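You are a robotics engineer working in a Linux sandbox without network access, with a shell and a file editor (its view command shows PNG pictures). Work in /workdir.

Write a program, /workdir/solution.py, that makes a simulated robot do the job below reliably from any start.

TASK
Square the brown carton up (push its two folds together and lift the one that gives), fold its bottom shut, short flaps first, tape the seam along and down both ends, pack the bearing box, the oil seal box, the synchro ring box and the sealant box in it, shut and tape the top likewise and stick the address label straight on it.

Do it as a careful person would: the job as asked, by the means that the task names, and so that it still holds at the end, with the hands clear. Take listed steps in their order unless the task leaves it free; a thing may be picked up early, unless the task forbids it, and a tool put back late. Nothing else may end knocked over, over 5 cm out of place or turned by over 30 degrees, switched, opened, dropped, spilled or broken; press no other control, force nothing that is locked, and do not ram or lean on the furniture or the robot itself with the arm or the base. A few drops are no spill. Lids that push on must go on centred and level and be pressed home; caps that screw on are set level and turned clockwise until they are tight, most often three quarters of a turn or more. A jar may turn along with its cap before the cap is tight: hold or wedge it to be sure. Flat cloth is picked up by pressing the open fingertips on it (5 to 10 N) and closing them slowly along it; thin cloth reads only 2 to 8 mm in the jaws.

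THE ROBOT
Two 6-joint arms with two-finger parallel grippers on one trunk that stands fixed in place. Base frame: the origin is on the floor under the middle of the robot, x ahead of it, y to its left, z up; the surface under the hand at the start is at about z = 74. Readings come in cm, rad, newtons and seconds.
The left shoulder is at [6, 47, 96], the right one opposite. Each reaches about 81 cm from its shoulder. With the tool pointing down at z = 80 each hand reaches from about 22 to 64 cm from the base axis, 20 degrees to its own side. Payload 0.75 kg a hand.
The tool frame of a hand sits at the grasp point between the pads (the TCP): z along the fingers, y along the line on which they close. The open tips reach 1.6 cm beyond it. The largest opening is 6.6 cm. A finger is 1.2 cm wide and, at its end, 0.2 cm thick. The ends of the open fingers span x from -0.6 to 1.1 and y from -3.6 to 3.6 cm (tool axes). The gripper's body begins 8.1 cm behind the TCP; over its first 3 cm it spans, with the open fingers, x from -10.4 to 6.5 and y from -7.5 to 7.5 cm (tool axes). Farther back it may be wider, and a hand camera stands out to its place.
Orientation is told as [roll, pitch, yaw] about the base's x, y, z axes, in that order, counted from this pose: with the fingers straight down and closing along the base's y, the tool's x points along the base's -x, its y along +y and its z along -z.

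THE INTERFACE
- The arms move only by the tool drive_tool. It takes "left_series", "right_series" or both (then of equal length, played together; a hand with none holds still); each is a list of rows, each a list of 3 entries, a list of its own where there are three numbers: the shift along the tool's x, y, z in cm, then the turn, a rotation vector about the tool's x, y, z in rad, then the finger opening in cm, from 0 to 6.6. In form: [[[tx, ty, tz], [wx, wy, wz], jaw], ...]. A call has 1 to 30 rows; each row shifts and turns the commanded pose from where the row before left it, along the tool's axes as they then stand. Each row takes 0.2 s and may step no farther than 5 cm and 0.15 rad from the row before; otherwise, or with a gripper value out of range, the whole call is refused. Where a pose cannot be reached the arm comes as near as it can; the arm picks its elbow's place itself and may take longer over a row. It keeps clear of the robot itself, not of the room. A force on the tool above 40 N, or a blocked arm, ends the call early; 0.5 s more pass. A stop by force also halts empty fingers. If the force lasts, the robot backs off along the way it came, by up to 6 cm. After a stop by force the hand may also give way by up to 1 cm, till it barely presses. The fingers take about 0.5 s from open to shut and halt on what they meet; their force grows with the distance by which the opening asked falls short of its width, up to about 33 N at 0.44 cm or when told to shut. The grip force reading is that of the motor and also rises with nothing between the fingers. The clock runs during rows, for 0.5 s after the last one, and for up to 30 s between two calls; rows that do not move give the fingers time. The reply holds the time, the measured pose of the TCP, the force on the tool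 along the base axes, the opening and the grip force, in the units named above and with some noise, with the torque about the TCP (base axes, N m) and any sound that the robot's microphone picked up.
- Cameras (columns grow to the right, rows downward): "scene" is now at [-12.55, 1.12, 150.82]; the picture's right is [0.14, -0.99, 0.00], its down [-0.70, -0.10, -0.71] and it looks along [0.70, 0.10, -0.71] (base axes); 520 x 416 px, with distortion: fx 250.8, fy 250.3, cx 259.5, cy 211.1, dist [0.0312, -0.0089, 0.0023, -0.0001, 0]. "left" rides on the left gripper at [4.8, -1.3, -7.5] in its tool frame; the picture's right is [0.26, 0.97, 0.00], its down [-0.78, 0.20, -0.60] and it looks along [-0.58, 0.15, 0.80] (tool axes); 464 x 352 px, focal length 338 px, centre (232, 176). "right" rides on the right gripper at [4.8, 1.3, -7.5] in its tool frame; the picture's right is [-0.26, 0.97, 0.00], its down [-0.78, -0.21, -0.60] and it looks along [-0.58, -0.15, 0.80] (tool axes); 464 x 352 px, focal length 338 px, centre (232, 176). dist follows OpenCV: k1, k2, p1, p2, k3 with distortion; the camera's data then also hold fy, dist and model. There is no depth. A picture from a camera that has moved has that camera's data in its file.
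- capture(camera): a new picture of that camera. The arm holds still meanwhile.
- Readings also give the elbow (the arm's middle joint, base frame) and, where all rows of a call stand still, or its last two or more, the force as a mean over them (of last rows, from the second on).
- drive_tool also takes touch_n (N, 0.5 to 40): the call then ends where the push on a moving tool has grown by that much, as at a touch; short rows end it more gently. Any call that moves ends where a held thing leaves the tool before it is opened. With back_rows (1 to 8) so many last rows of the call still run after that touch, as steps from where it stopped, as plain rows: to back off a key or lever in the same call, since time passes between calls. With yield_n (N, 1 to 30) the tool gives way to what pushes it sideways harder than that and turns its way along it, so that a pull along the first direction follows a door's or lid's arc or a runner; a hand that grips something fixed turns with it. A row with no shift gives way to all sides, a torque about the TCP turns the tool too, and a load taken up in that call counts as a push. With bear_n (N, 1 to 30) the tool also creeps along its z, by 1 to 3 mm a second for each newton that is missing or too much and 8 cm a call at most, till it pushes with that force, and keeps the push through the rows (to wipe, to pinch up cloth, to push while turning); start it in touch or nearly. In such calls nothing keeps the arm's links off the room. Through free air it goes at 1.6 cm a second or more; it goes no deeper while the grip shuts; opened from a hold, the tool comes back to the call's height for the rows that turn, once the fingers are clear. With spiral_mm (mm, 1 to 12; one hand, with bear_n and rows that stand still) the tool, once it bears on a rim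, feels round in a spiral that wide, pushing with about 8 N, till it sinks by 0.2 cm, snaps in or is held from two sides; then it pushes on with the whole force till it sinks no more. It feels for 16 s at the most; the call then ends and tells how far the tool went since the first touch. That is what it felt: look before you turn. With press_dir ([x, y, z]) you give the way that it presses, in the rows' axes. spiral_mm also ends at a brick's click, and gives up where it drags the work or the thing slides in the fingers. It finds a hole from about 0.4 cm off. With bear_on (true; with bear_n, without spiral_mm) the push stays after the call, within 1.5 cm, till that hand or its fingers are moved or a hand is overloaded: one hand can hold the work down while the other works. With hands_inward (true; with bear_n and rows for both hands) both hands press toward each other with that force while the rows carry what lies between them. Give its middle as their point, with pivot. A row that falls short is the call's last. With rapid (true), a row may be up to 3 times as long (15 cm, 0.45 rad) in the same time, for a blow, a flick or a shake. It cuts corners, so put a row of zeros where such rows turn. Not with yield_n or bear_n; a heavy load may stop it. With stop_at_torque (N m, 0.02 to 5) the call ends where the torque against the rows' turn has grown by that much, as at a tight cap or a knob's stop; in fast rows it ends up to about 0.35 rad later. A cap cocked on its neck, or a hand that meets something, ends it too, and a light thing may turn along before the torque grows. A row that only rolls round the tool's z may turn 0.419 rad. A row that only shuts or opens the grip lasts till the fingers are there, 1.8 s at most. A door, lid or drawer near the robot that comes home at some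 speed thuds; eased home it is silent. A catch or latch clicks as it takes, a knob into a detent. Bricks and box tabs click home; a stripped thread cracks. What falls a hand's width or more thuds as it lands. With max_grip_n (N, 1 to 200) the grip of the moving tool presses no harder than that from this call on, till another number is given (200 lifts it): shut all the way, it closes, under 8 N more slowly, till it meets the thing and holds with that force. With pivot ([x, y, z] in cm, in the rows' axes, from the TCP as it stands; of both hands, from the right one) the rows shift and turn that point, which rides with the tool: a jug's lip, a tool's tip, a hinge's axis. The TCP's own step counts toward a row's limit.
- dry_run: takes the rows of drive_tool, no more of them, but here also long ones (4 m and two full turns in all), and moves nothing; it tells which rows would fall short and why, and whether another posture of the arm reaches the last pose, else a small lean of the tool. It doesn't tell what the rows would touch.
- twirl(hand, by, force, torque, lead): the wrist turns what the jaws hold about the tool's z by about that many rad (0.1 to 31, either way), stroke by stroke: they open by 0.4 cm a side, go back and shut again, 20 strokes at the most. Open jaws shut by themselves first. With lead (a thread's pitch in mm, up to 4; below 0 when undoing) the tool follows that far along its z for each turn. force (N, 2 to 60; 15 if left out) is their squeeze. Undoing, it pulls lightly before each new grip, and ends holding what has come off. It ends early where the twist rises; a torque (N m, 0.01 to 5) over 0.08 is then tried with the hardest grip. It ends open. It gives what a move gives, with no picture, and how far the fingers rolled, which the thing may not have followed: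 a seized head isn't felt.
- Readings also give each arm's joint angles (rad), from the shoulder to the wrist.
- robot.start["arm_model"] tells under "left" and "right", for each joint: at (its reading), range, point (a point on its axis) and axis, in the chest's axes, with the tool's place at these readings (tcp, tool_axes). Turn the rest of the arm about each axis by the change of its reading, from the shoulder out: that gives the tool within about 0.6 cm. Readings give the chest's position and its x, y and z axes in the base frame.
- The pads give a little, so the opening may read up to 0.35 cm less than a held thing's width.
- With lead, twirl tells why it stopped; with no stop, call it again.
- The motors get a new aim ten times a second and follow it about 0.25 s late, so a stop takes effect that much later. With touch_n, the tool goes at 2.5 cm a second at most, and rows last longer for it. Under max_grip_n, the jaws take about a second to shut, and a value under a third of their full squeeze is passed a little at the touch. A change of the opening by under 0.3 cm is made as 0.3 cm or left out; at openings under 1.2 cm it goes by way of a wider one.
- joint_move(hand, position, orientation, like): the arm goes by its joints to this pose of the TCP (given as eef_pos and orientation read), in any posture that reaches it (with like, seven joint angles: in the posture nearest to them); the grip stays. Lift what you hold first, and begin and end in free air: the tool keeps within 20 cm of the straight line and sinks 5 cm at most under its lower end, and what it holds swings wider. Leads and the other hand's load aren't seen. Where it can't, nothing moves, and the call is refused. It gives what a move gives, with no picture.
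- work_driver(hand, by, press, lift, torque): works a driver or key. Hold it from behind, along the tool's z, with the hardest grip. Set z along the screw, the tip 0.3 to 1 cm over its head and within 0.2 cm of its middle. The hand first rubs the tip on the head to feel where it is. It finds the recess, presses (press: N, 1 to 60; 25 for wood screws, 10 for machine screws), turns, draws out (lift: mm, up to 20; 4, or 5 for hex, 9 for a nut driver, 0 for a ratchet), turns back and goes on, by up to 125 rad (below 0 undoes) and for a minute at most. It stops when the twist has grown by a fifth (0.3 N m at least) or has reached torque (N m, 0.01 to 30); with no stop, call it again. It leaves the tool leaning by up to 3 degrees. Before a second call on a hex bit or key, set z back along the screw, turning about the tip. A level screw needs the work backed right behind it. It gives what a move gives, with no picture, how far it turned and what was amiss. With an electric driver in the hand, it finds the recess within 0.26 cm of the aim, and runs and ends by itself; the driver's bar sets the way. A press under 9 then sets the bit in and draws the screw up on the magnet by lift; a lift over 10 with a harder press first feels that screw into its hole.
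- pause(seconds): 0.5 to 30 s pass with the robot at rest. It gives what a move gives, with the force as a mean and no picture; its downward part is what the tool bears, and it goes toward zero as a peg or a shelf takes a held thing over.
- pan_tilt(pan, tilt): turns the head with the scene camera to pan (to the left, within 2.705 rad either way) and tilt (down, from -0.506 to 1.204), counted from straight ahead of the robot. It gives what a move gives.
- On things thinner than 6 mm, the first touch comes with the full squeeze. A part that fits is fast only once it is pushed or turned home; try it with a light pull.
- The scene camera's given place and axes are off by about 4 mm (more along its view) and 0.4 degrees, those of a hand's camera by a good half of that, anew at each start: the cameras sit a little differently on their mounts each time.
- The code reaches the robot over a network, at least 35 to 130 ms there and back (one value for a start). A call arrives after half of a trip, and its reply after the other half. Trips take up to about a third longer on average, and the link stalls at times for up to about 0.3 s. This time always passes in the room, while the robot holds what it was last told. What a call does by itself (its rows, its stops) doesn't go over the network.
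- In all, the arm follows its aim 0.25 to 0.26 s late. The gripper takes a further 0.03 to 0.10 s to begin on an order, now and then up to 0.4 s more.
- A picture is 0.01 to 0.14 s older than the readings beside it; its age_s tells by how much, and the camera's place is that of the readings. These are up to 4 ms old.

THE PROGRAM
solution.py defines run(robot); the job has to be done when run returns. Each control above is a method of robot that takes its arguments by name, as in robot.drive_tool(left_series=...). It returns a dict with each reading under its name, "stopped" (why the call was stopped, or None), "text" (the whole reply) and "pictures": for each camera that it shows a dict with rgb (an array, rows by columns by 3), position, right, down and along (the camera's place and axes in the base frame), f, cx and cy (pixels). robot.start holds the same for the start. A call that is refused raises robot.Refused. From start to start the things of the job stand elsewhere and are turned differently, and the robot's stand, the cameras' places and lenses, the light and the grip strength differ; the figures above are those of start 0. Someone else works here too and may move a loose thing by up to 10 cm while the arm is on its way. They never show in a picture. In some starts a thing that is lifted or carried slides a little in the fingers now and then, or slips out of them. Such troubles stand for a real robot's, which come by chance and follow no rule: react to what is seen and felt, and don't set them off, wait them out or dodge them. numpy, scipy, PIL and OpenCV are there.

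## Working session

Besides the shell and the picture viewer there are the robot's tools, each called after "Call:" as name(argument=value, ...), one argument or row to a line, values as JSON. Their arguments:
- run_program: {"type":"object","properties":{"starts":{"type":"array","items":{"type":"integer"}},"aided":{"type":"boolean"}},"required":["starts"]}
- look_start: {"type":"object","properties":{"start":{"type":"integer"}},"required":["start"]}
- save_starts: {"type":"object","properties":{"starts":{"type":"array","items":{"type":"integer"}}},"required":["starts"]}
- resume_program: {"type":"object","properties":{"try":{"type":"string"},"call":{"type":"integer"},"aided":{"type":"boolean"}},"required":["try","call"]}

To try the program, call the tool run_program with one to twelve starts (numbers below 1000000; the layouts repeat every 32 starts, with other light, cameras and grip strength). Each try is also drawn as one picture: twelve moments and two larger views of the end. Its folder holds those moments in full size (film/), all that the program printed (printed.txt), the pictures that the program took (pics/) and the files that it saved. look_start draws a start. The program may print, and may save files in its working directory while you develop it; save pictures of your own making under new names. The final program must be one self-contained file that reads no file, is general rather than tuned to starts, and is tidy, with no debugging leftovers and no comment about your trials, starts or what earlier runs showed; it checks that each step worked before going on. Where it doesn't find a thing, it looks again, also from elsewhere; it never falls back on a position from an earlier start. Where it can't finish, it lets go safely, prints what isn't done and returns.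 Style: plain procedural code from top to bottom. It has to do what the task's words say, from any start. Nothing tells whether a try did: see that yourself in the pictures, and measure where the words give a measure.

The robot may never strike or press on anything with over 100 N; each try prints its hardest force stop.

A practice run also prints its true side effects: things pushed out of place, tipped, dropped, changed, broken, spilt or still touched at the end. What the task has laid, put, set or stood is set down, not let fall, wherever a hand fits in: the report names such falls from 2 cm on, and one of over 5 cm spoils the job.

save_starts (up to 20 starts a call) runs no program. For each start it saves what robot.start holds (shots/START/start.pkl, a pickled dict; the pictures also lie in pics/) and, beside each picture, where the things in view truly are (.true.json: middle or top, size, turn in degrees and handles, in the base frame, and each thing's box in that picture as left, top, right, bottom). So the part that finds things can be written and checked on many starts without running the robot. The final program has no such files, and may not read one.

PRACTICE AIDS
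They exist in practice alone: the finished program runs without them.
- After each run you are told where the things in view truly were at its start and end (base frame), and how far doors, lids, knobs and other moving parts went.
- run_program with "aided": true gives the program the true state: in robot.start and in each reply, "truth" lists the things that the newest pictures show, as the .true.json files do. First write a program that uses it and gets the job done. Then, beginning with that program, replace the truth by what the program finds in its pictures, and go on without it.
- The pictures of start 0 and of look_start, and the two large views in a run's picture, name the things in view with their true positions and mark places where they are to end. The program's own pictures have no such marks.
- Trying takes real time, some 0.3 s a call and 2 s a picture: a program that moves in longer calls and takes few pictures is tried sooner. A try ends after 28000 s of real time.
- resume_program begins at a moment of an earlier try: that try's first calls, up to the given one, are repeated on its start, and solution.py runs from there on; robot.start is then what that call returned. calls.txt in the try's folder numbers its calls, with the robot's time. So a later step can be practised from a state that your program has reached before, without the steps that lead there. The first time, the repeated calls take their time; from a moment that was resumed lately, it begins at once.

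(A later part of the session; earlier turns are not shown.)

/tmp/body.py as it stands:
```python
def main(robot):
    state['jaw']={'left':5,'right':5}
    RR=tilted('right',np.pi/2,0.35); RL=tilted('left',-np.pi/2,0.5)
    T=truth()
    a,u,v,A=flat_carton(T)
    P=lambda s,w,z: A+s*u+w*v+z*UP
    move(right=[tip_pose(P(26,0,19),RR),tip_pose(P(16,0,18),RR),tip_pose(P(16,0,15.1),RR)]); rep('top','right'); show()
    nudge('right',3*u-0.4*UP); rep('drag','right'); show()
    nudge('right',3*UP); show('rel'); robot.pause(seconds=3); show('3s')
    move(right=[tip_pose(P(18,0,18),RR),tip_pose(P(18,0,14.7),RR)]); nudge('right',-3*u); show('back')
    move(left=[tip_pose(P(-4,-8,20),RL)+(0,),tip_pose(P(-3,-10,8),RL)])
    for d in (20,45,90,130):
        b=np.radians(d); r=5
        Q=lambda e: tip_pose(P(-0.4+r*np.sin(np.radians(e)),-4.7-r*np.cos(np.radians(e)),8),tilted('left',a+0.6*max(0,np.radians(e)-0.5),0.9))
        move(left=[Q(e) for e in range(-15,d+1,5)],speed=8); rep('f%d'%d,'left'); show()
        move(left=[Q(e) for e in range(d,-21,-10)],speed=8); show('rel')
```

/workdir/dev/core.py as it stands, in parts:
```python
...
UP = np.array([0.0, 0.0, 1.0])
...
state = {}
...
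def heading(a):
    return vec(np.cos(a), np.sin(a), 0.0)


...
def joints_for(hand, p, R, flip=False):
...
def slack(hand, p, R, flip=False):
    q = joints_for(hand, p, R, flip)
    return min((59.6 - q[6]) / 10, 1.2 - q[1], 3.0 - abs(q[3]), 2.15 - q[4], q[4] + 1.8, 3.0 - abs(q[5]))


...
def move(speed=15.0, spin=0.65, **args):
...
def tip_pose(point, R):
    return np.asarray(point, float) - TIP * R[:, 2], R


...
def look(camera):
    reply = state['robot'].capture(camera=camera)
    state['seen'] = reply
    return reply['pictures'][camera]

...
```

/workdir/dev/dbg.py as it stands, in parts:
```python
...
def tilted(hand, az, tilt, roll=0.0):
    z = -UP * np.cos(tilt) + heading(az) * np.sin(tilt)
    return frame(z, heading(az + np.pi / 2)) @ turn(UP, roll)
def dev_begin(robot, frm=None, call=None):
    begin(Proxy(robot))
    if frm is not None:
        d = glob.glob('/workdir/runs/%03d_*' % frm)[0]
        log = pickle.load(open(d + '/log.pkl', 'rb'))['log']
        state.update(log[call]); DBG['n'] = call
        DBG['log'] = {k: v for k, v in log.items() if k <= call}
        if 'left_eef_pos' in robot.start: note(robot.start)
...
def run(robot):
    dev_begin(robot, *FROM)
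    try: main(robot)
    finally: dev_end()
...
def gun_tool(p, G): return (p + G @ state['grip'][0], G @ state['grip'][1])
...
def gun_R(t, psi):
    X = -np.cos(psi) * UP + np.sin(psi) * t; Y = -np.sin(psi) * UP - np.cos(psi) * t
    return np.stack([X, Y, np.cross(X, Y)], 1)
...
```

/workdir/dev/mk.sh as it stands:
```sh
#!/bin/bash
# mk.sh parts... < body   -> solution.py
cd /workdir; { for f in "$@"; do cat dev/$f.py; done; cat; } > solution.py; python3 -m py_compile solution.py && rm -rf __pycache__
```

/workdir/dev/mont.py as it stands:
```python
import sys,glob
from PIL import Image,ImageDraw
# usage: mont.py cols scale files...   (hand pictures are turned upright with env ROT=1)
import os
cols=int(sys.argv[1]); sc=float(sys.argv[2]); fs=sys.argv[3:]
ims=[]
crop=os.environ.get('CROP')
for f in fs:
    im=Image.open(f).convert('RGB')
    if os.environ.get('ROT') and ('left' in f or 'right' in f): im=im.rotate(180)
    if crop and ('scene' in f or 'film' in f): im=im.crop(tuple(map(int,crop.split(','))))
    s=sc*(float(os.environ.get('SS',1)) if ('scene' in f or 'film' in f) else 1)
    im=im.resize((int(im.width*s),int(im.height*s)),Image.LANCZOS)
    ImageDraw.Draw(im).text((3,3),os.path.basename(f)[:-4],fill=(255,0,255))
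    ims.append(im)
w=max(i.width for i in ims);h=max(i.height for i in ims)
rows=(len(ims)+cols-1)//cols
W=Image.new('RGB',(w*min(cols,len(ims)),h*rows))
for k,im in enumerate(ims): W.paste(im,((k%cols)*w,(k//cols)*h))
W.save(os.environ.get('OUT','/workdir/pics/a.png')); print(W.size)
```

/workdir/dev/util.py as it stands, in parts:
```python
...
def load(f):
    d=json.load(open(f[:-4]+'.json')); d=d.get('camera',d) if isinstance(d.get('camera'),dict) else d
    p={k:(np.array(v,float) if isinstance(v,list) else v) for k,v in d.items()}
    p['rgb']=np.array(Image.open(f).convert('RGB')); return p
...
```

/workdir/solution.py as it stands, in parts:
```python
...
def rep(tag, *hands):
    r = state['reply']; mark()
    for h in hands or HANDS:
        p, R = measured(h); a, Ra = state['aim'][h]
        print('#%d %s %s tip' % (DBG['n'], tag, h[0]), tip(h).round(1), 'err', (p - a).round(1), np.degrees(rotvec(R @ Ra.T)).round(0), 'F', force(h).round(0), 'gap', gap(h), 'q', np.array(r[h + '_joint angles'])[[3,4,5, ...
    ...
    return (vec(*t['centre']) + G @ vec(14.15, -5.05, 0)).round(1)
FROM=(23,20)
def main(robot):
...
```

```bash
cd /workdir; sed -i 's/try: main(robot)/try: main(state["robot"])/; s/def dev_begin(robot, frm=None, call=None):/def dev_begin(robot, frm=None, call=None, real=None):/; s/state.update(log\[call\]); DBG\[.n.\] = call/state.update(log[call]); DBG["n"] = real or call/' dev/dbg.py; sed -n '/^FROM=(23/,$p' solution.py | sed 's/FROM=(23,20)/FROM=(23,18,20)/' > /tmp/body.py; dev/mk.sh core dbg < /tmp/body.py
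```

```text
(no output)
```

Call:
resume_program(
  try="023_start15",
  call=20,
  aided=true,
)

```text
start 15: the program ran to its end; ended at 44 s after 24 calls; force stops 0; side effects: sp carton left is still touched; sp gun is still touched; picture: runs/025_start15/film.png
truly, at the start (base frame, cm): brown carton middle [42.5, -2.5, 74.2], turned -90.0 degrees; bearing box middle [33.5, 17.7, 76.0], turned -86.0 degrees; brown carton inside top [38.0, -2.5, 81.8], turned -90.0 degrees; oil seal box middle [33.8, 27.3, 75.9], turned -95.0 degrees; synchro ring box middle [47.5, 17.7, 76.4], turned -93.0 degrees; sealant box middle [47.0, 27.3, 76.3], turned 2.0 degrees; address label middle [63.4, 18.0, 81.5], turned -90.0 degrees; order board middle [42.0, 22.5, 74.4], turned -90.0 degrees; brown carton left bottom flap middle [34.0, 1.0, 74.8], turned to 0.0 degrees (shut 90.0, open 0.0); brown carton front bottom flap middle [33.6, -2.5, 74.2], turned to 0.0 degrees (shut 90.0, open 0.0); brown carton back bottom flap middle [33.6, -17.5, 75.1], turned to 0.0 degrees (shut 90.0, open 0.0); brown carton left wall middle [42.5, 1.0, 74.8], turned to 2.0 degrees (shut 90.0, open 0.0); brown carton back wall middle [42.5, -17.5, 75.1], turned to 178.0 degrees (shut 90.0, open 0.0); brown carton left top flap middle [51.0, 1.0, 74.8], turned to 0.0 degrees (shut 90.0, open 0.0); label feeder middle [66.0, 18.0, 77.7], turned -90.0 degrees; brown carton front top flap middle [51.4, -2.5, 74.2], turned to 0.0 degrees (shut 90.0, open 0.0)
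truly, at the end (base frame, cm): bearing box middle [33.5, 17.7, 76.0], turned -86.0 degrees; brown carton inside top [38.6, -2.9, 81.8], turned -91.0 degrees; oil seal box middle [33.8, 27.3, 75.9], turned -95.0 degrees; synchro ring box middle [47.5, 17.7, 76.4], turned -93.0 degrees; sealant box middle [47.0, 27.3, 76.3], turned 2.0 degrees; address label middle [63.4, 18.0, 81.5], turned -90.0 degrees; brown carton left wall middle [43.1, 0.5, 74.8], turned to 2.0 degrees (shut 90.0, open 0.0); red tape gun middle [38.9, -23.0, 91.5], turned 22.0 degrees; brown carton left top flap middle [51.6, 0.4, 74.8], turned to 0.0 degrees (shut 90.0, open 0.0); brown carton front top flap middle [51.9, -3.1, 74.2], turned to 0.1 degrees (shut 90.0, open 0.0); brown carton left bottom flap middle [34.6, 0.6, 74.8], turned to 0.0 degrees (shut 90.0, open 0.0); brown carton front bottom flap middle [34.1, -2.9, 74.2], turned to 0.0 degrees (shut 90.0, open 0.0); brown carton back wall middle [42.8, -18.0, 75.1], turned to 178.0 degrees (shut 90.0, open 0.0); brown carton back top flap middle [51.7, -18.1, 75.1], turned to 0.4 degrees (shut 90.0, open 0.0); brown carton back bottom flap middle [33.9, -17.8, 75.1], turned to 0.0 degrees (shut 90.0, open 0.0); order board middle [42.0, 22.5, 74.4], turned -90.0 degrees
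truly, parts that move: brown carton left bottom flap turns from 90 (shut) to 0 (open) degrees: 0 at the start, 0 to 0 on the way, 0 at the end; brown carton front bottom flap turns from 90 (shut) to 0 (open) degrees: 0 at the start, 0 to 0 on the way, 0 at the end; brown carton back bottom flap turns from 90 (shut) to 0 (open) degrees: 0 at the start, 0 to 0 on the way, 0 at the end; brown carton left wall turns from 90 (shut) to 0 (open) degrees: 2 at the start, 2 to 2 on the way, 2 at the end; brown carton back wall turns from 90 (shut) to 0 (open) degrees: 178 at the start, 178 to 178 on the way, 178 at the end; brown carton left top flap turns from 90 (shut) to 0 (open) degrees: 0 at the start, 0 to 0 on the way, 0 at the end; brown carton front top flap turns from 90 (shut) to 0 (open) degrees: 0 at the start, 0 to 0.1 on the way, 0.1 at the end; brown carton right wall turns from 90 (shut) to 0 (open) degrees: 2 at the start, 2 to 2 on the way, 2 at the end
grip [-18.69   3.25  -0.65] tau 19.0
[ 0.21  0.61  1.51  1.27  1.43  0.72 47.96]
[ 0.14  0.21  2.21  1.28  1.4   0.41 32.36]
#23 over r tip [ 47.4 -17.6 102.3] err [-0.2 -0.4  0. ] [-1.  1.  0.] F [ 2. -0. -0.] gap 2.16 q [1.4 1.2 1.5 0.9] 
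(array([-4.2,  2.3,  0.4]), array([ 4.6,  0.3, -2.8]), 89) [ 50.12 -19.07  83.99] [ 50.7 -19.   84.6]
#25 pin l tip [42.8 -0.7 74.9] err [ 0.3 -0.2  1.4] [-1. -1. -1.] F [-8.  7. 14.] gap 6.55 q [ 1.4  1.   0.6 -1.7] 
#27 z4.0 r tip [ 47.5 -17.6  96.5] err [-0.2 -0.3  0.2] [-0.  1. -0.] F [ 1.  0. -0.] gap 2.16 q [1.5 1.3 1.5 0.8] 
[ 49.99 -18.97  78.11] [-0.11, 0.26, 0.32]
#28 z2.4 r tip [ 47.4 -17.5  94.9] err [-0.2 -0.2  0.2] [-0.  1. -0.] F [ 2. -1. -1.] gap 2.16 q [1.5 1.3 1.4 0.7] 
[ 49.94 -18.86  76.53] [-0.06, 0.27, 0.3]
#29 z1.8 r tip [ 47.4 -17.5  94.2] err [-0.2 -0.2  0.1] [-0.  1.  0.] F [ 1. -0. -1.] gap 2.16 q [1.5 1.3 1.4 0.7] 
[ 49.97 -18.86  75.9 ] [-0.05, 0.29, 0.27]
#30 z1.2 r tip [ 47.5 -17.4  94.1] err [-0.1 -0.1  0.6] [ 0.  1. -0.] F [ 0. -0.  3.] gap 2.16 q [1.5 1.3 1.4 0.7] 
[ 50.19 -18.57  75.73] [-0.1, 0.21, 0.23]
(array([-4.1,  2.4,  0.4]), array([ 4.7,  0.4, -2.8]), 90) [ 51.  -18.5  76.4]
#33 s3 r tip [ 44.8 -18.1  94. ] err [0.  0.2 0.4] [ 2. -1.  0.] F [11.  2.  1.] gap 2.16 q [1.7 1.3 1.4 0.6] 
[ 48.06 -18.8   75.69] [ 48.9 -19.   76.4] [0.16, -0.18, 0.2] (array([-4.1,  2.4,  0.4]), array([ 4.7,  0.5, -2.7]), 90)
#36 s6 r tip [ 42.  -19.1  94. ] err [-0.   0.2  0.4] [ 1. -1.  1.] F [9. 2. 0.] gap 2.16 q [1.8 1.3 1.4 0.5] 
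[ 45.24 -19.88  75.69] [ 46.1 -20.   76.5] [0.1, -0.22, 0.26] (array([-4.1,  2.5,  0.4]), array([ 4.7,  0.6, -2.7]), 90)
#39 s10 r tip [ 38.4 -20.5  93.9] err [0.1 0.2 0.4] [ 2. -1.  0.] F [8. 2. 1.] gap 2.16 q [2.  1.3 1.4 0.5] 
[ 41.62 -21.22  75.67] [ 42.6 -21.3  76.5] [0.17, -0.17, 0.18] (array([-4.1,  2.6,  0.4]), array([ 4.7,  0.7, -2.6]), 90)
#42 s14 r tip [ 34.7 -22.   94. ] err [0.2 0.  0.4] [ 2. -1.  0.] F [8. 2. 1.] gap 2.16 q [2.1 1.3 1.4 0.4] 
[ 37.86 -22.73  75.68] [ 38.9 -22.7  76.5] [0.24, -0.12, 0.11] (array([-4.1,  2.7,  0.4]), array([ 4.6,  0.7, -2.6]), 90)
[]
['bearing box', 'oil seal box', 'synchro ring box', 'sealant box', 'address label', 'red tape gun']
```

```bash
cd /workdir; ROT=1 CROP=150,110,370,265 SS=2.1 python3 dev/mont.py 3 1.0 $(ls runs/025_start15/pics/*left.png | tail -5 | sed -n '1p;2p;3p;5p') $(ls runs/025_start15/pics/*scene.png | tail -3 | sed -n '1p;3p')
```

```text
(1392, 704)
```

View /workdir/pics/a.png

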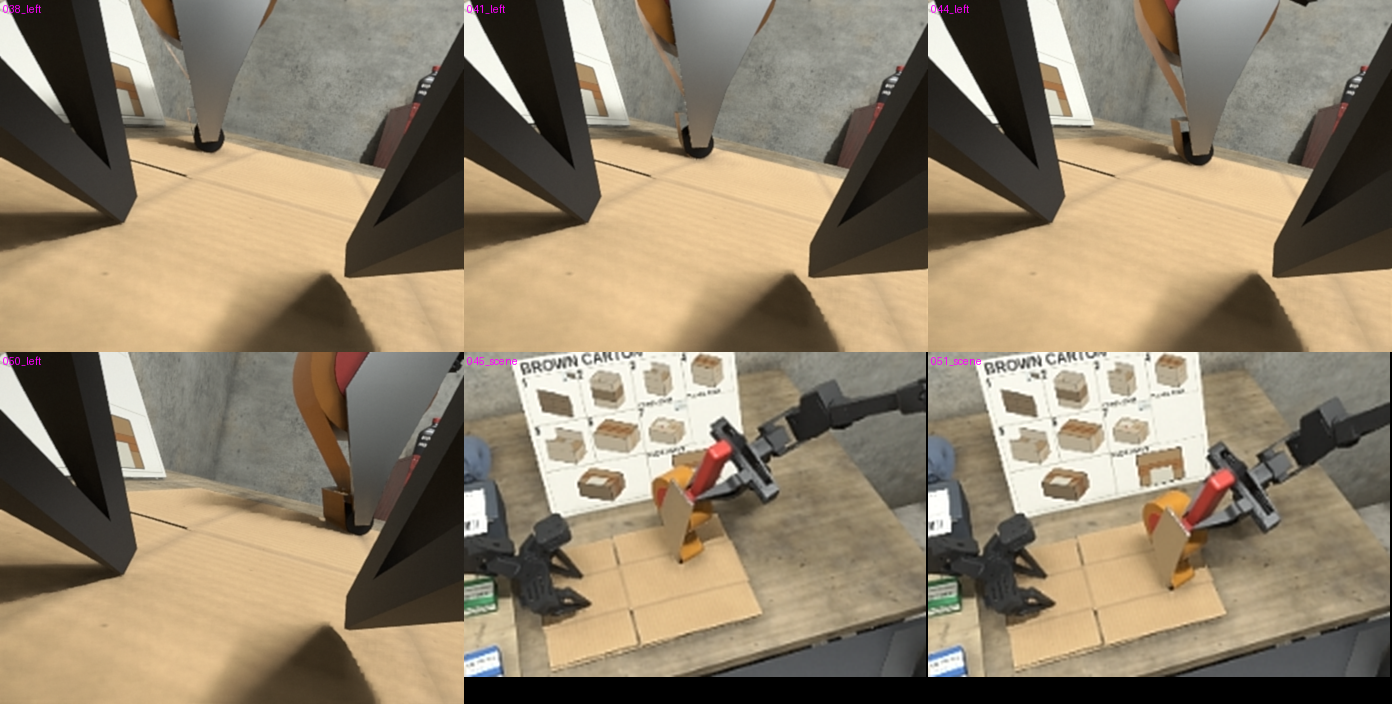

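```bash
cd /workdir; dev/mk.sh core dbg <<'EOF'
FROM=(25,32)
def main(robot):
    a,u,v,A=state['geo']; P=lambda s,w,z: A+s*u+w*v+z*UP
    t=heading(np.radians(200)); Gw=gun_R(t,-0.3); S=P(27,8,0)
    move(right=gun_tool(S+0.0*UP,Gw),speed=3); rep('press','right')
    move(right=gun_tool(S+5*t+0.0*UP,Gw),speed=3); rep('roll','right'); look('left')
    move(right=gun_tool(S+5*t+5*UP,Gw),speed=5); look('left')
    for psi,s0 in ((25,6),(50,10)):
        Gw=gun_R(t,np.radians(psi)); print(joints_for('right',*gun_tool(S+s0*t+2.4*UP,Gw)))
        move(right=[gun_tool(S+s0*t+5*UP,Gw)]); 
        move(right=gun_tool(S+s0*t+0.0*UP,Gw),speed=3); rep('press','right'); look('left')
        move(right=gun_tool(S+(s0+4)*t+0.0*UP,Gw),speed=3); rep('roll','right')
        move(right=gun_tool(S+(s0+4)*t+5*UP,Gw),speed=5); rep('up','right'); look('left')
    look('scene')
EOF
```

```text
(no output)
```

Call:
resume_program(
  try="025_start15",
  call=32,
  aided=true,
)

```text
start 15: the program ran to its end; ended at 57 s after 18 calls; force stops 0; side effects: sp carton left is still touched; sp gun is still touched; picture: runs/026_start15/film.png
truly, at the start (base frame, cm): brown carton middle [42.5, -2.5, 74.2], turned -90.0 degrees; bearing box middle [33.5, 17.7, 76.0], turned -86.0 degrees; brown carton inside top [38.0, -2.5, 81.8], turned -90.0 degrees; oil seal box middle [33.8, 27.3, 75.9], turned -95.0 degrees; synchro ring box middle [47.5, 17.7, 76.4], turned -93.0 degrees; sealant box middle [47.0, 27.3, 76.3], turned 2.0 degrees; address label middle [63.4, 18.0, 81.5], turned -90.0 degrees; order board middle [42.0, 22.5, 74.4], turned -90.0 degrees; brown carton left bottom flap middle [34.0, 1.0, 74.8], turned to 0.0 degrees (shut 90.0, open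 0.0); brown carton front bottom flap middle [33.6, -2.5, 74.2], turned to 0.0 degrees (shut 90.0, open 0.0); brown carton back bottom flap middle [33.6, -17.5, 75.1], turned to 0.0 degrees (shut 90.0, open 0.0); brown carton left wall middle [42.5, 1.0, 74.8], turned to 2.0 degrees (shut 90.0, open 0.0); brown carton back wall middle [42.5, -17.5, 75.1], turned to 178.0 degrees (shut 90.0, open 0.0); brown carton left top flap middle [51.0, 1.0, 74.8], turned to 0.0 degrees (shut 90.0, open 0.0); label feeder middle [66.0, 18.0, 77.7], turned -90.0 degrees; brown carton front top flap middle [51.4, -2.5, 74.2], turned to 0.0 degrees (shut 90.0, open 0.0)
truly, at the end (base frame, cm): bearing box middle [33.5, 17.7, 76.0], turned -86.0 degrees; brown carton inside top [38.6, -3.0, 81.8], turned -91.0 degrees; oil seal box middle [33.8, 27.3, 75.9], turned -95.0 degrees; synchro ring box middle [47.5, 17.7, 76.4], turned -93.0 degrees; sealant box middle [47.0, 27.3, 76.3], turned 2.0 degrees; address label middle [63.4, 18.0, 81.5], turned -90.0 degrees; brown carton left wall middle [43.1, 0.5, 74.8], turned to 2.0 degrees (shut 90.0, open 0.0); red tape gun middle [48.2, -19.7, 88.6], turned -156.0 degrees; brown carton left top flap middle [51.6, 0.3, 74.8], turned to 0.0 degrees (shut 90.0, open 0.0); brown carton left bottom flap middle [34.6, 0.6, 74.8], turned to 0.0 degrees (shut 90.0, open 0.0); brown carton front bottom flap middle [34.2, -2.9, 74.2], turned to 0.0 degrees (shut 90.0, open 0.0); brown carton back top flap middle [51.7, -18.2, 75.1], turned to 0.4 degrees (shut 90.0, open 0.0); brown carton back wall middle [42.9, -18.0, 75.1], turned to 178.0 degrees (shut 90.0, open 0.0); brown carton back bottom flap middle [34.0, -17.9, 75.1], turned to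 0.0 degrees (shut 90.0, open 0.0); order board middle [42.0, 22.5, 74.4], turned -90.0 degrees; carton leaflet middle [74.0, -18.0, 87.3], turned -90.0 degrees
truly, parts that move: brown carton left bottom flap turns from 90 (shut) to 0 (open) degrees: 0 at the start, 0 to 0 on the way, 0 at the end; brown carton front bottom flap turns from 90 (shut) to 0 (open) degrees: 0 at the start, 0 to 0 on the way, 0 at the end; brown carton back bottom flap turns from 90 (shut) to 0 (open) degrees: 0 at the start, 0 to 0 on the way, 0 at the end; brown carton left wall turns from 90 (shut) to 0 (open) degrees: 2 at the start, 2 to 2 on the way, 2 at the end; brown carton back wall turns from 90 (shut) to 0 (open) degrees: 178 at the start, 178 to 178 on the way, 178 at the end; brown carton left top flap turns from 90 (shut) to 0 (open) degrees: 0 at the start, 0 to 0 on the way, 0 at the end; brown carton front top flap turns from 90 (shut) to 0 (open) degrees: 0 at the start, 0 to 0.1 on the way, 0.1 at the end; brown carton right wall turns from 90 (shut) to 0 (open) degrees: 2 at the start, 2 to 2 on the way, 2 at the end
#33 press r tip [ 47.7 -17.2  93.9] err [0.1 0.  1.6] [ 2. -1. -0.] F [-3. -1. 11.] gap 2.16 q [1.5 1.3 1.4 0.7] 
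#34 roll r tip [ 43.3 -18.6  93.6] err [0.3 0.3 1.3] [ 3. -4.  1.] F [9. 2. 7.] gap 2.2 q [1.8 1.3 1.4 0.5] 
[ 0.24  1.16  0.56  1.22  1.77  1.81 59.61]
#39 press r tip [ 54.1 -15.   89.8] err [ 0.  -0.1  0.7] [-1.  4. -1.] F [-15.  -4.   7.] gap 2.23 q [0.6 1.2 1.8 1.8] 
#41 roll r tip [ 50.  -16.1  88.6] err [-0.3  0.1 -0.6] [-1.  5. -1.] F [17.  4. -2.] gap 2.3 q [1.  1.2 1.7 1.6] 
#42 up r tip [ 49.9 -16.2  91.8] err [-0.4  0.  -2.3] [-0.  2.  0.] F [  2.   1. -10.] gap 2.16 q [1.  1.2 1.7 1.6] 
[ 0.24  1.47  0.2   1.31  1.91  2.3  63.67]
OUT OF REACH ['right hand out of reach, approached as far as the arm can: row 3 (row 3: joint 2 at its end (1 is at the shoulder); short by 1.6 cm and 0.087 rad)']
OUT OF REACH ['right hand out of reach, approached as far as the arm can: row 2 (row 2: joint 2 at its end (1 is at the shoulder); short by 0.5 cm and 0.0 rad)']
#45 press r tip [ 53.2 -15.3  91. ] err [-2.3 -0.9  7.9] [  4. -12.  -0.] F [-18.  -5.   3.] gap 2.16 q [0.5 1.2 1.8 2. ] 
#47 roll r tip [ 48.9 -16.4  87.8] err [-2.8 -0.6  4.7] [ 4. -9.  0.] F [ 19.   4. -11.] gap 2.16 q [1.  1.2 1.8 1.8] 
#48 up r tip [ 48.3 -16.7  92.4] err [-3.4 -1.   4.3] [  4. -10.   0.] F [18.  4. -9.] gap 2.16 q [1.1 1.2 1.8 1.8]
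```

```bash
cd /workdir; ROT=1 CROP=150,110,370,265 SS=2.1 python3 dev/mont.py 3 1.0 $(ls runs/026_start15/pics/*left.png | tail -6 | sed -n '2p;3p;4p;5p;6p') $(ls runs/026_start15/pics/*scene.png | tail -1)
```

```text
(1392, 704)
```

View /workdir/pics/a.png

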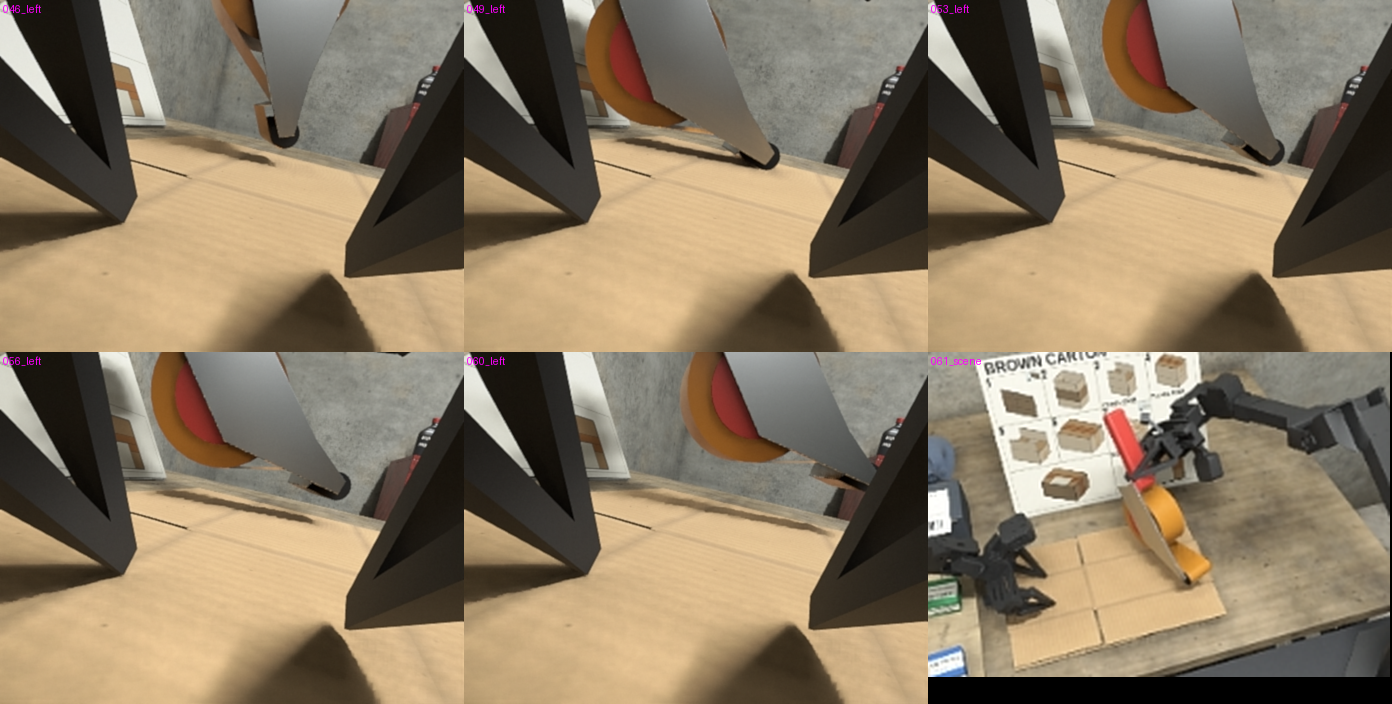

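```bash
cd /workdir; python3 - <<'EOF'
import pickle,re
for r in ('025','026'):
    d=pickle.load(open(f'runs/{r}_start15/log.pkl','rb'))
    keys=set()
    for c in d['calls']:
        keys|=set(c[4])
        for l in c[4]['text'].split('\n'):
            if not re.match(r'(left|right)_|clock|chest|head|.*joints allow',l): print(r,c[0],l[:150])
    print(keys)
from PIL import Image
import glob
fs=sorted(glob.glob('runs/026_start15/pics/*left.png'))[-6:]
ims=[]
for f,c in zip(fs[:4],((275,145),(275,120),(295,145),(335,145))):
    im=Image.open(f).rotate(180).crop((c[0]-60,c[1]-50,c[0]+30,c[1]+35)).resize((360,340),Image.BICUBIC); ims.append(im)
W=Image.new('RGB',(1440,340))
for k,i in enumerate(ims): W.paste(i,(360*k,0))
W.save('pics/a.png')
EOF
```

```text
025 21 taken
025 24 taken
025 26 taken
025 31 taken
025 32 taken
025 34 taken
025 35 taken
025 37 taken
025 38 taken
025 40 taken
025 41 taken
025 43 taken
025 44 taken
{'left_orientation', 'chest position', 'right_finger_gap', 'clock', 'chest axes', 'left_grasp_force', 'right_contact_force', 'right_grasp_force', "right joints allow a turn about the tool's z of", 'right_eef_pos', 'left_moment', 'right_joint angles', 'text', 'taken', 'truth', 'left_finger_gap', 'left_contact_force', 'left_joint angles', "left joints allow a turn about the tool's z of", 'stopped', 'left_eef_pos', 'head pan, tilt', 'right_elbow', 'left_elbow', 'right_moment', 'right_orientation'}
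026 35 taken
026 37 taken
026 40 taken
026 43 taken
026 44 right hand out of reach, approached as far as the arm can: row 3 (row 3: joint 2 at its end (1 is at the shoulder); short by 1.6 cm and 0.087 rad)
026 45 right hand out of reach, approached as far as the arm can: row 2 (row 2: joint 2 at its end (1 is at the shoulder); short by 0.5 cm and 0.0 rad)
026 46 taken
026 49 taken
026 50 taken
{'left_orientation', 'chest position', 'right_finger_gap', 'clock', 'chest axes', 'left_grasp_force', 'right_contact_force', 'right_grasp_force', "right joints allow a turn about the tool's z of", 'right_eef_pos', 'left_moment', 'right_joint angles', 'text', 'taken', 'truth', 'left_finger_gap', 'left_contact_force', 'left_joint angles', 'stopped', 'left_eef_pos', 'head pan, tilt', 'right_elbow', 'left_elbow', 'right_moment', 'right_orientation', 'right hand out of reach, approached as far as the arm can'}
```

View /workdir/pics/a.png

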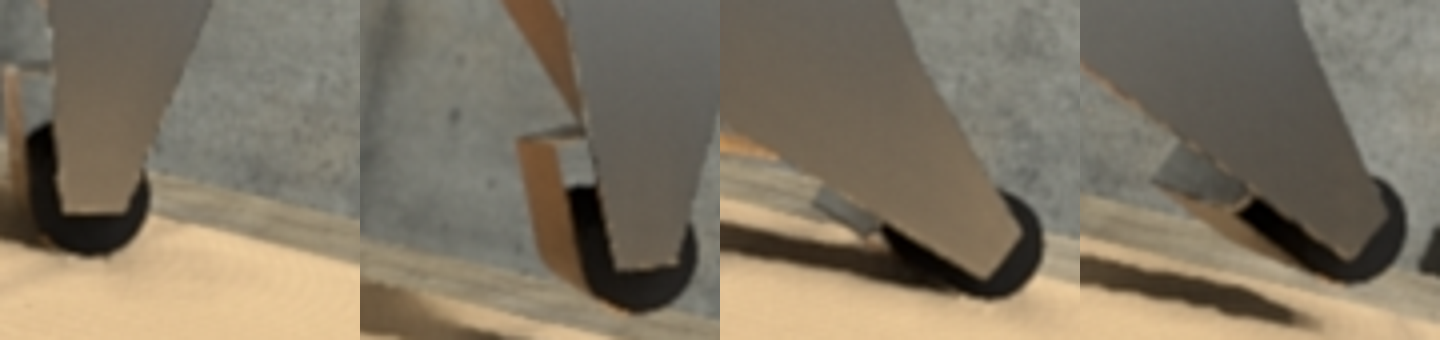

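```bash
cd /workdir; dev/mk.sh core dbg <<'EOF'
FROM=(25,24)
def main(robot):
    a,u,v,A=state['geo']; P=lambda s,w,z: A+s*u+w*v+z*UP
    t=heading(np.radians(180)); RL=tilted('left',a,0.85)
    move(left=tip_pose(P(1,0,5),RL)); move(left=tip_pose(P(1,0,-0.7),RL),speed=4); rep('pin','left')
    for psi,w0,d in ((-20,2,5),(-55,2,5),(-20,-3,-5),(10,0,4),(32,-4,4)):
        Gw=gun_R(t,np.radians(psi)); S=P(8,w0,0); print(psi, joints_for('right',*gun_tool(S+2.4*UP,Gw)))
        if slack('right',*gun_tool(S,Gw))<0: continue
        move(right=[gun_tool(S+6*UP,Gw)]); 
        move(right=gun_tool(S-0.7*UP,Gw),speed=3); rep('press','right'); robot.pause(seconds=1.5)
        move(right=gun_tool(S+d*t-0.7*UP,Gw),speed=3); rep('roll','right'); look('left')
        move(right=gun_tool(S+d*t+6*UP,Gw),speed=5); rep('up','right'); look('left')
    look('scene')
EOF
```

```text
(no output)
```

Call:
resume_program(
  try="025_start15",
  call=24,
  aided=true,
)

```text
start 15: the program ran to its end; ended at 89 s after 38 calls; force stops 0; side effects: sp gun is still touched; sp rings is still touched; picture: runs/027_start15/film.png
truly, at the start (base frame, cm): brown carton middle [42.5, -2.5, 74.2], turned -90.0 degrees; bearing box middle [33.5, 17.7, 76.0], turned -86.0 degrees; brown carton inside top [38.0, -2.5, 81.8], turned -90.0 degrees; oil seal box middle [33.8, 27.3, 75.9], turned -95.0 degrees; synchro ring box middle [47.5, 17.7, 76.4], turned -93.0 degrees; sealant box middle [47.0, 27.3, 76.3], turned 2.0 degrees; address label middle [63.4, 18.0, 81.5], turned -90.0 degrees; order board middle [42.0, 22.5, 74.4], turned -90.0 degrees; brown carton left bottom flap middle [34.0, 1.0, 74.8], turned to 0.0 degrees (shut 90.0, open 0.0); brown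 carton front bottom flap middle [33.6, -2.5, 74.2], turned to 0.0 degrees (shut 90.0, open 0.0); brown carton back bottom flap middle [33.6, -17.5, 75.1], turned to 0.0 degrees (shut 90.0, open 0.0); brown carton left wall middle [42.5, 1.0, 74.8], turned to 2.0 degrees (shut 90.0, open 0.0); brown carton back wall middle [42.5, -17.5, 75.1], turned to 178.0 degrees (shut 90.0, open 0.0); brown carton left top flap middle [51.0, 1.0, 74.8], turned to 0.0 degrees (shut 90.0, open 0.0); label feeder middle [66.0, 18.0, 77.7], turned -90.0 degrees; brown carton front top flap middle [51.4, -2.5, 74.2], turned to 0.0 degrees (shut 90.0, open 0.0)
truly, at the end (base frame, cm): brown carton middle [42.5, -2.5, 74.2], turned -90.0 degrees; bearing box middle [33.5, 17.8, 76.0], turned -86.0 degrees; brown carton inside top [38.0, -2.5, 81.8], turned -90.0 degrees; oil seal box middle [33.8, 27.4, 75.9], turned -95.0 degrees; synchro ring box middle [48.2, 17.0, 77.8], turned -95.0 degrees; sealant box middle [47.0, 27.4, 76.3], turned 2.0 degrees; address label middle [63.4, 18.0, 81.5], turned -90.0 degrees; red tape gun middle [46.3, -0.2, 87.8], turned -173.0 degrees; brown carton left wall middle [42.5, 1.0, 74.8], turned to 2.0 degrees (shut 90.0, open 0.0); brown carton left top flap middle [51.0, 1.0, 74.8], turned to 0.0 degrees (shut 90.0, open 0.0); brown carton left bottom flap middle [34.0, 1.0, 74.8], turned to 0.4 degrees (shut 90.0, open 0.0); brown carton front top flap middle [51.4, -2.5, 74.2], turned to 0.1 degrees (shut 90.0, open 0.0); order board middle [42.0, 22.6, 74.4], turned -90.0 degrees; brown carton front bottom flap middle [33.6, -2.5, 74.2], turned to 0.0 degrees (shut 90.0, open 0.0); label feeder middle [66.0, 18.0, 77.7], turned -90.0 degrees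; brown carton back top flap middle [51.4, -17.5, 75.1], turned to 0.0 degrees (shut 90.0, open 0.0)
truly, parts that move: brown carton left bottom flap turns from 90 (shut) to 0 (open) degrees: 0 at the start, 0 to 0.4 on the way, 0.4 at the end; brown carton front bottom flap turns from 90 (shut) to 0 (open) degrees: 0 at the start, 0 to 0.1 on the way, 0 at the end; brown carton back bottom flap turns from 90 (shut) to 0 (open) degrees: 0 at the start, 0 to 0 on the way, 0 at the end; brown carton left wall turns from 90 (shut) to 0 (open) degrees: 2 at the start, 2 to 2 on the way, 2 at the end; brown carton back wall turns from 90 (shut) to 0 (open) degrees: 178 at the start, 178 to 178 on the way, 178 at the end; brown carton left top flap turns from 90 (shut) to 0 (open) degrees: 0 at the start, 0 to 0 on the way, 0 at the end; brown carton front top flap turns from 90 (shut) to 0 (open) degrees: 0 at the start, 0 to 0.1 on the way, 0.1 at the end; brown carton right wall turns from 90 (shut) to 0 (open) degrees: 2 at the start, 2 to 2 on the way, 2 at the end
#26 pin l tip [42.4  6.3 75. ] err [-0.1 -1.2  1.7] [-1. -4. -3.] F [-4. -0. 15.] gap 6.59 q [ 1.7  1.5  0.7 -2.3] 
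-20 [ 0.73  0.51  1.7   1.84  0.71  0.58 44.34]
#28 press r tip [41.2  3.  93.5] err [-0.1  0.3  2. ] [ 2. -2.  1.] F [-2. -1. 10.] gap 2.16 q [1.7 1.9 0.7 0.5] 
#30 roll r tip [37.   2.9 93.1] err [0.6 0.2 1.6] [ 2. -4.  1.] F [8. 5. 5.] gap 2.2 q [1.9 2.1 0.7 0.3] 
#32 up r tip [36.1  2.2 96. ] err [-0.2 -0.4 -2.1] [-2.  3. -0.] F [  0.   1. -12.] gap 2.16 q [1.8 1.9 0.6 0.6] 
-55 [ 0.98  0.51  2.09  2.74  0.87 -0.78 35.31]
#35 press r tip [31.3  2.7 87.3] err [-0.1  0.1  0.9] [-0. -3.  1.] F [-4. -5.  7.] gap 2.16 q [ 2.1  2.8  0.9 -0.9] 
#37 roll r tip [26.8  2.8 86.6] err [0.3 0.1 0.2] [-1. -4.  1.] F [ 4.  6. -4.] gap 2.2 q [ 2.2  2.9  1.  -1. ] 
#39 up r tip [26.6  2.4 91.6] err [ 0.1 -0.3 -1.4] [-1.  2. -1.] F [  2.   5. -13.] gap 2.16 q [ 2.2  2.9  0.8 -0.8] 
-20 [ 0.81  0.42  1.86  2.    0.68  0.44 40.78]
#42 press r tip [36.3  3.  93.5] err [-0.1  0.3  1.9] [ 2. -1.  0.] F [-1.  0.  9.] gap 2.16 q [1.9 2.1 0.7 0.3] 
#44 roll r tip [40.6  3.2 93.4] err [-0.7  0.5  1.9] [ 2. -1.  1.] F [-6. -3.  9.] gap 2.16 q [1.7 1.9 0.7 0.5] 
#46 up r tip [40.7  2.4 95.8] err [-0.6 -0.2 -2.3] [-2.  3.  0.] F [  1.   0. -10.] gap 2.16 q [1.7 1.7 0.7 0.7] 
10 [ 0.59  0.79  1.2   1.44  0.97  1.47 53.14]
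#49 press r tip [49.   2.6 92.4] err [ 0.1 -0.   1.8] [ 1.  2. -1.] F [2. 1. 7.] gap 2.16 q [1.2 1.5 1.  1.4] 
#51 roll r tip [45.2  2.6 91.7] err [ 0.4 -0.   1. ] [ 1.  5. -2.] F [10.  6.  4.] gap 2.2 q [1.4 1.6 0.9 1.4] 
#53 up r tip [44.5  2.4 94.9] err [-0.3 -0.3 -2.4] [-2.  2.  0.] F [  2.   1. -11.] gap 2.16 q [1.4 1.5 0.9 1.5] 
32 [ 0.54  1.02  0.91  1.41  1.15  1.89 56.8 ]
#56 press r tip [50.8  2.6 88. ] err [-0.1 -0.1  1. ] [ 0.  4. -1.] F [-8. -6.  5.] gap 2.16 q [0.9 1.4 1.1 1.9] 
#58 roll r tip [47.3  2.4 87.2] err [ 0.4 -0.2  0.2] [ 0.  5. -2.] F [12.  7.  1.] gap 2.2 q [1.2 1.5 1.1 1.8] 
#60 up r tip [46.6  2.5 91.3] err [-0.3 -0.2 -2.3] [-1.  1.  0.] F [  9.   7. -10.] gap 2.16 q [1.2 1.4 1.1 1.8]
```

```bash
cd /workdir; ROT=1 CROP=100,110,320,265 SS=2.1 python3 dev/mont.py 3 0.9 $(ls runs/027_start15/pics/*left.png | tail -10 | sed -n '2p;4p;8p;9p;10p') $(ls runs/027_start15/pics/*scene.png | tail -1)
```

```text
(1251, 632)
```

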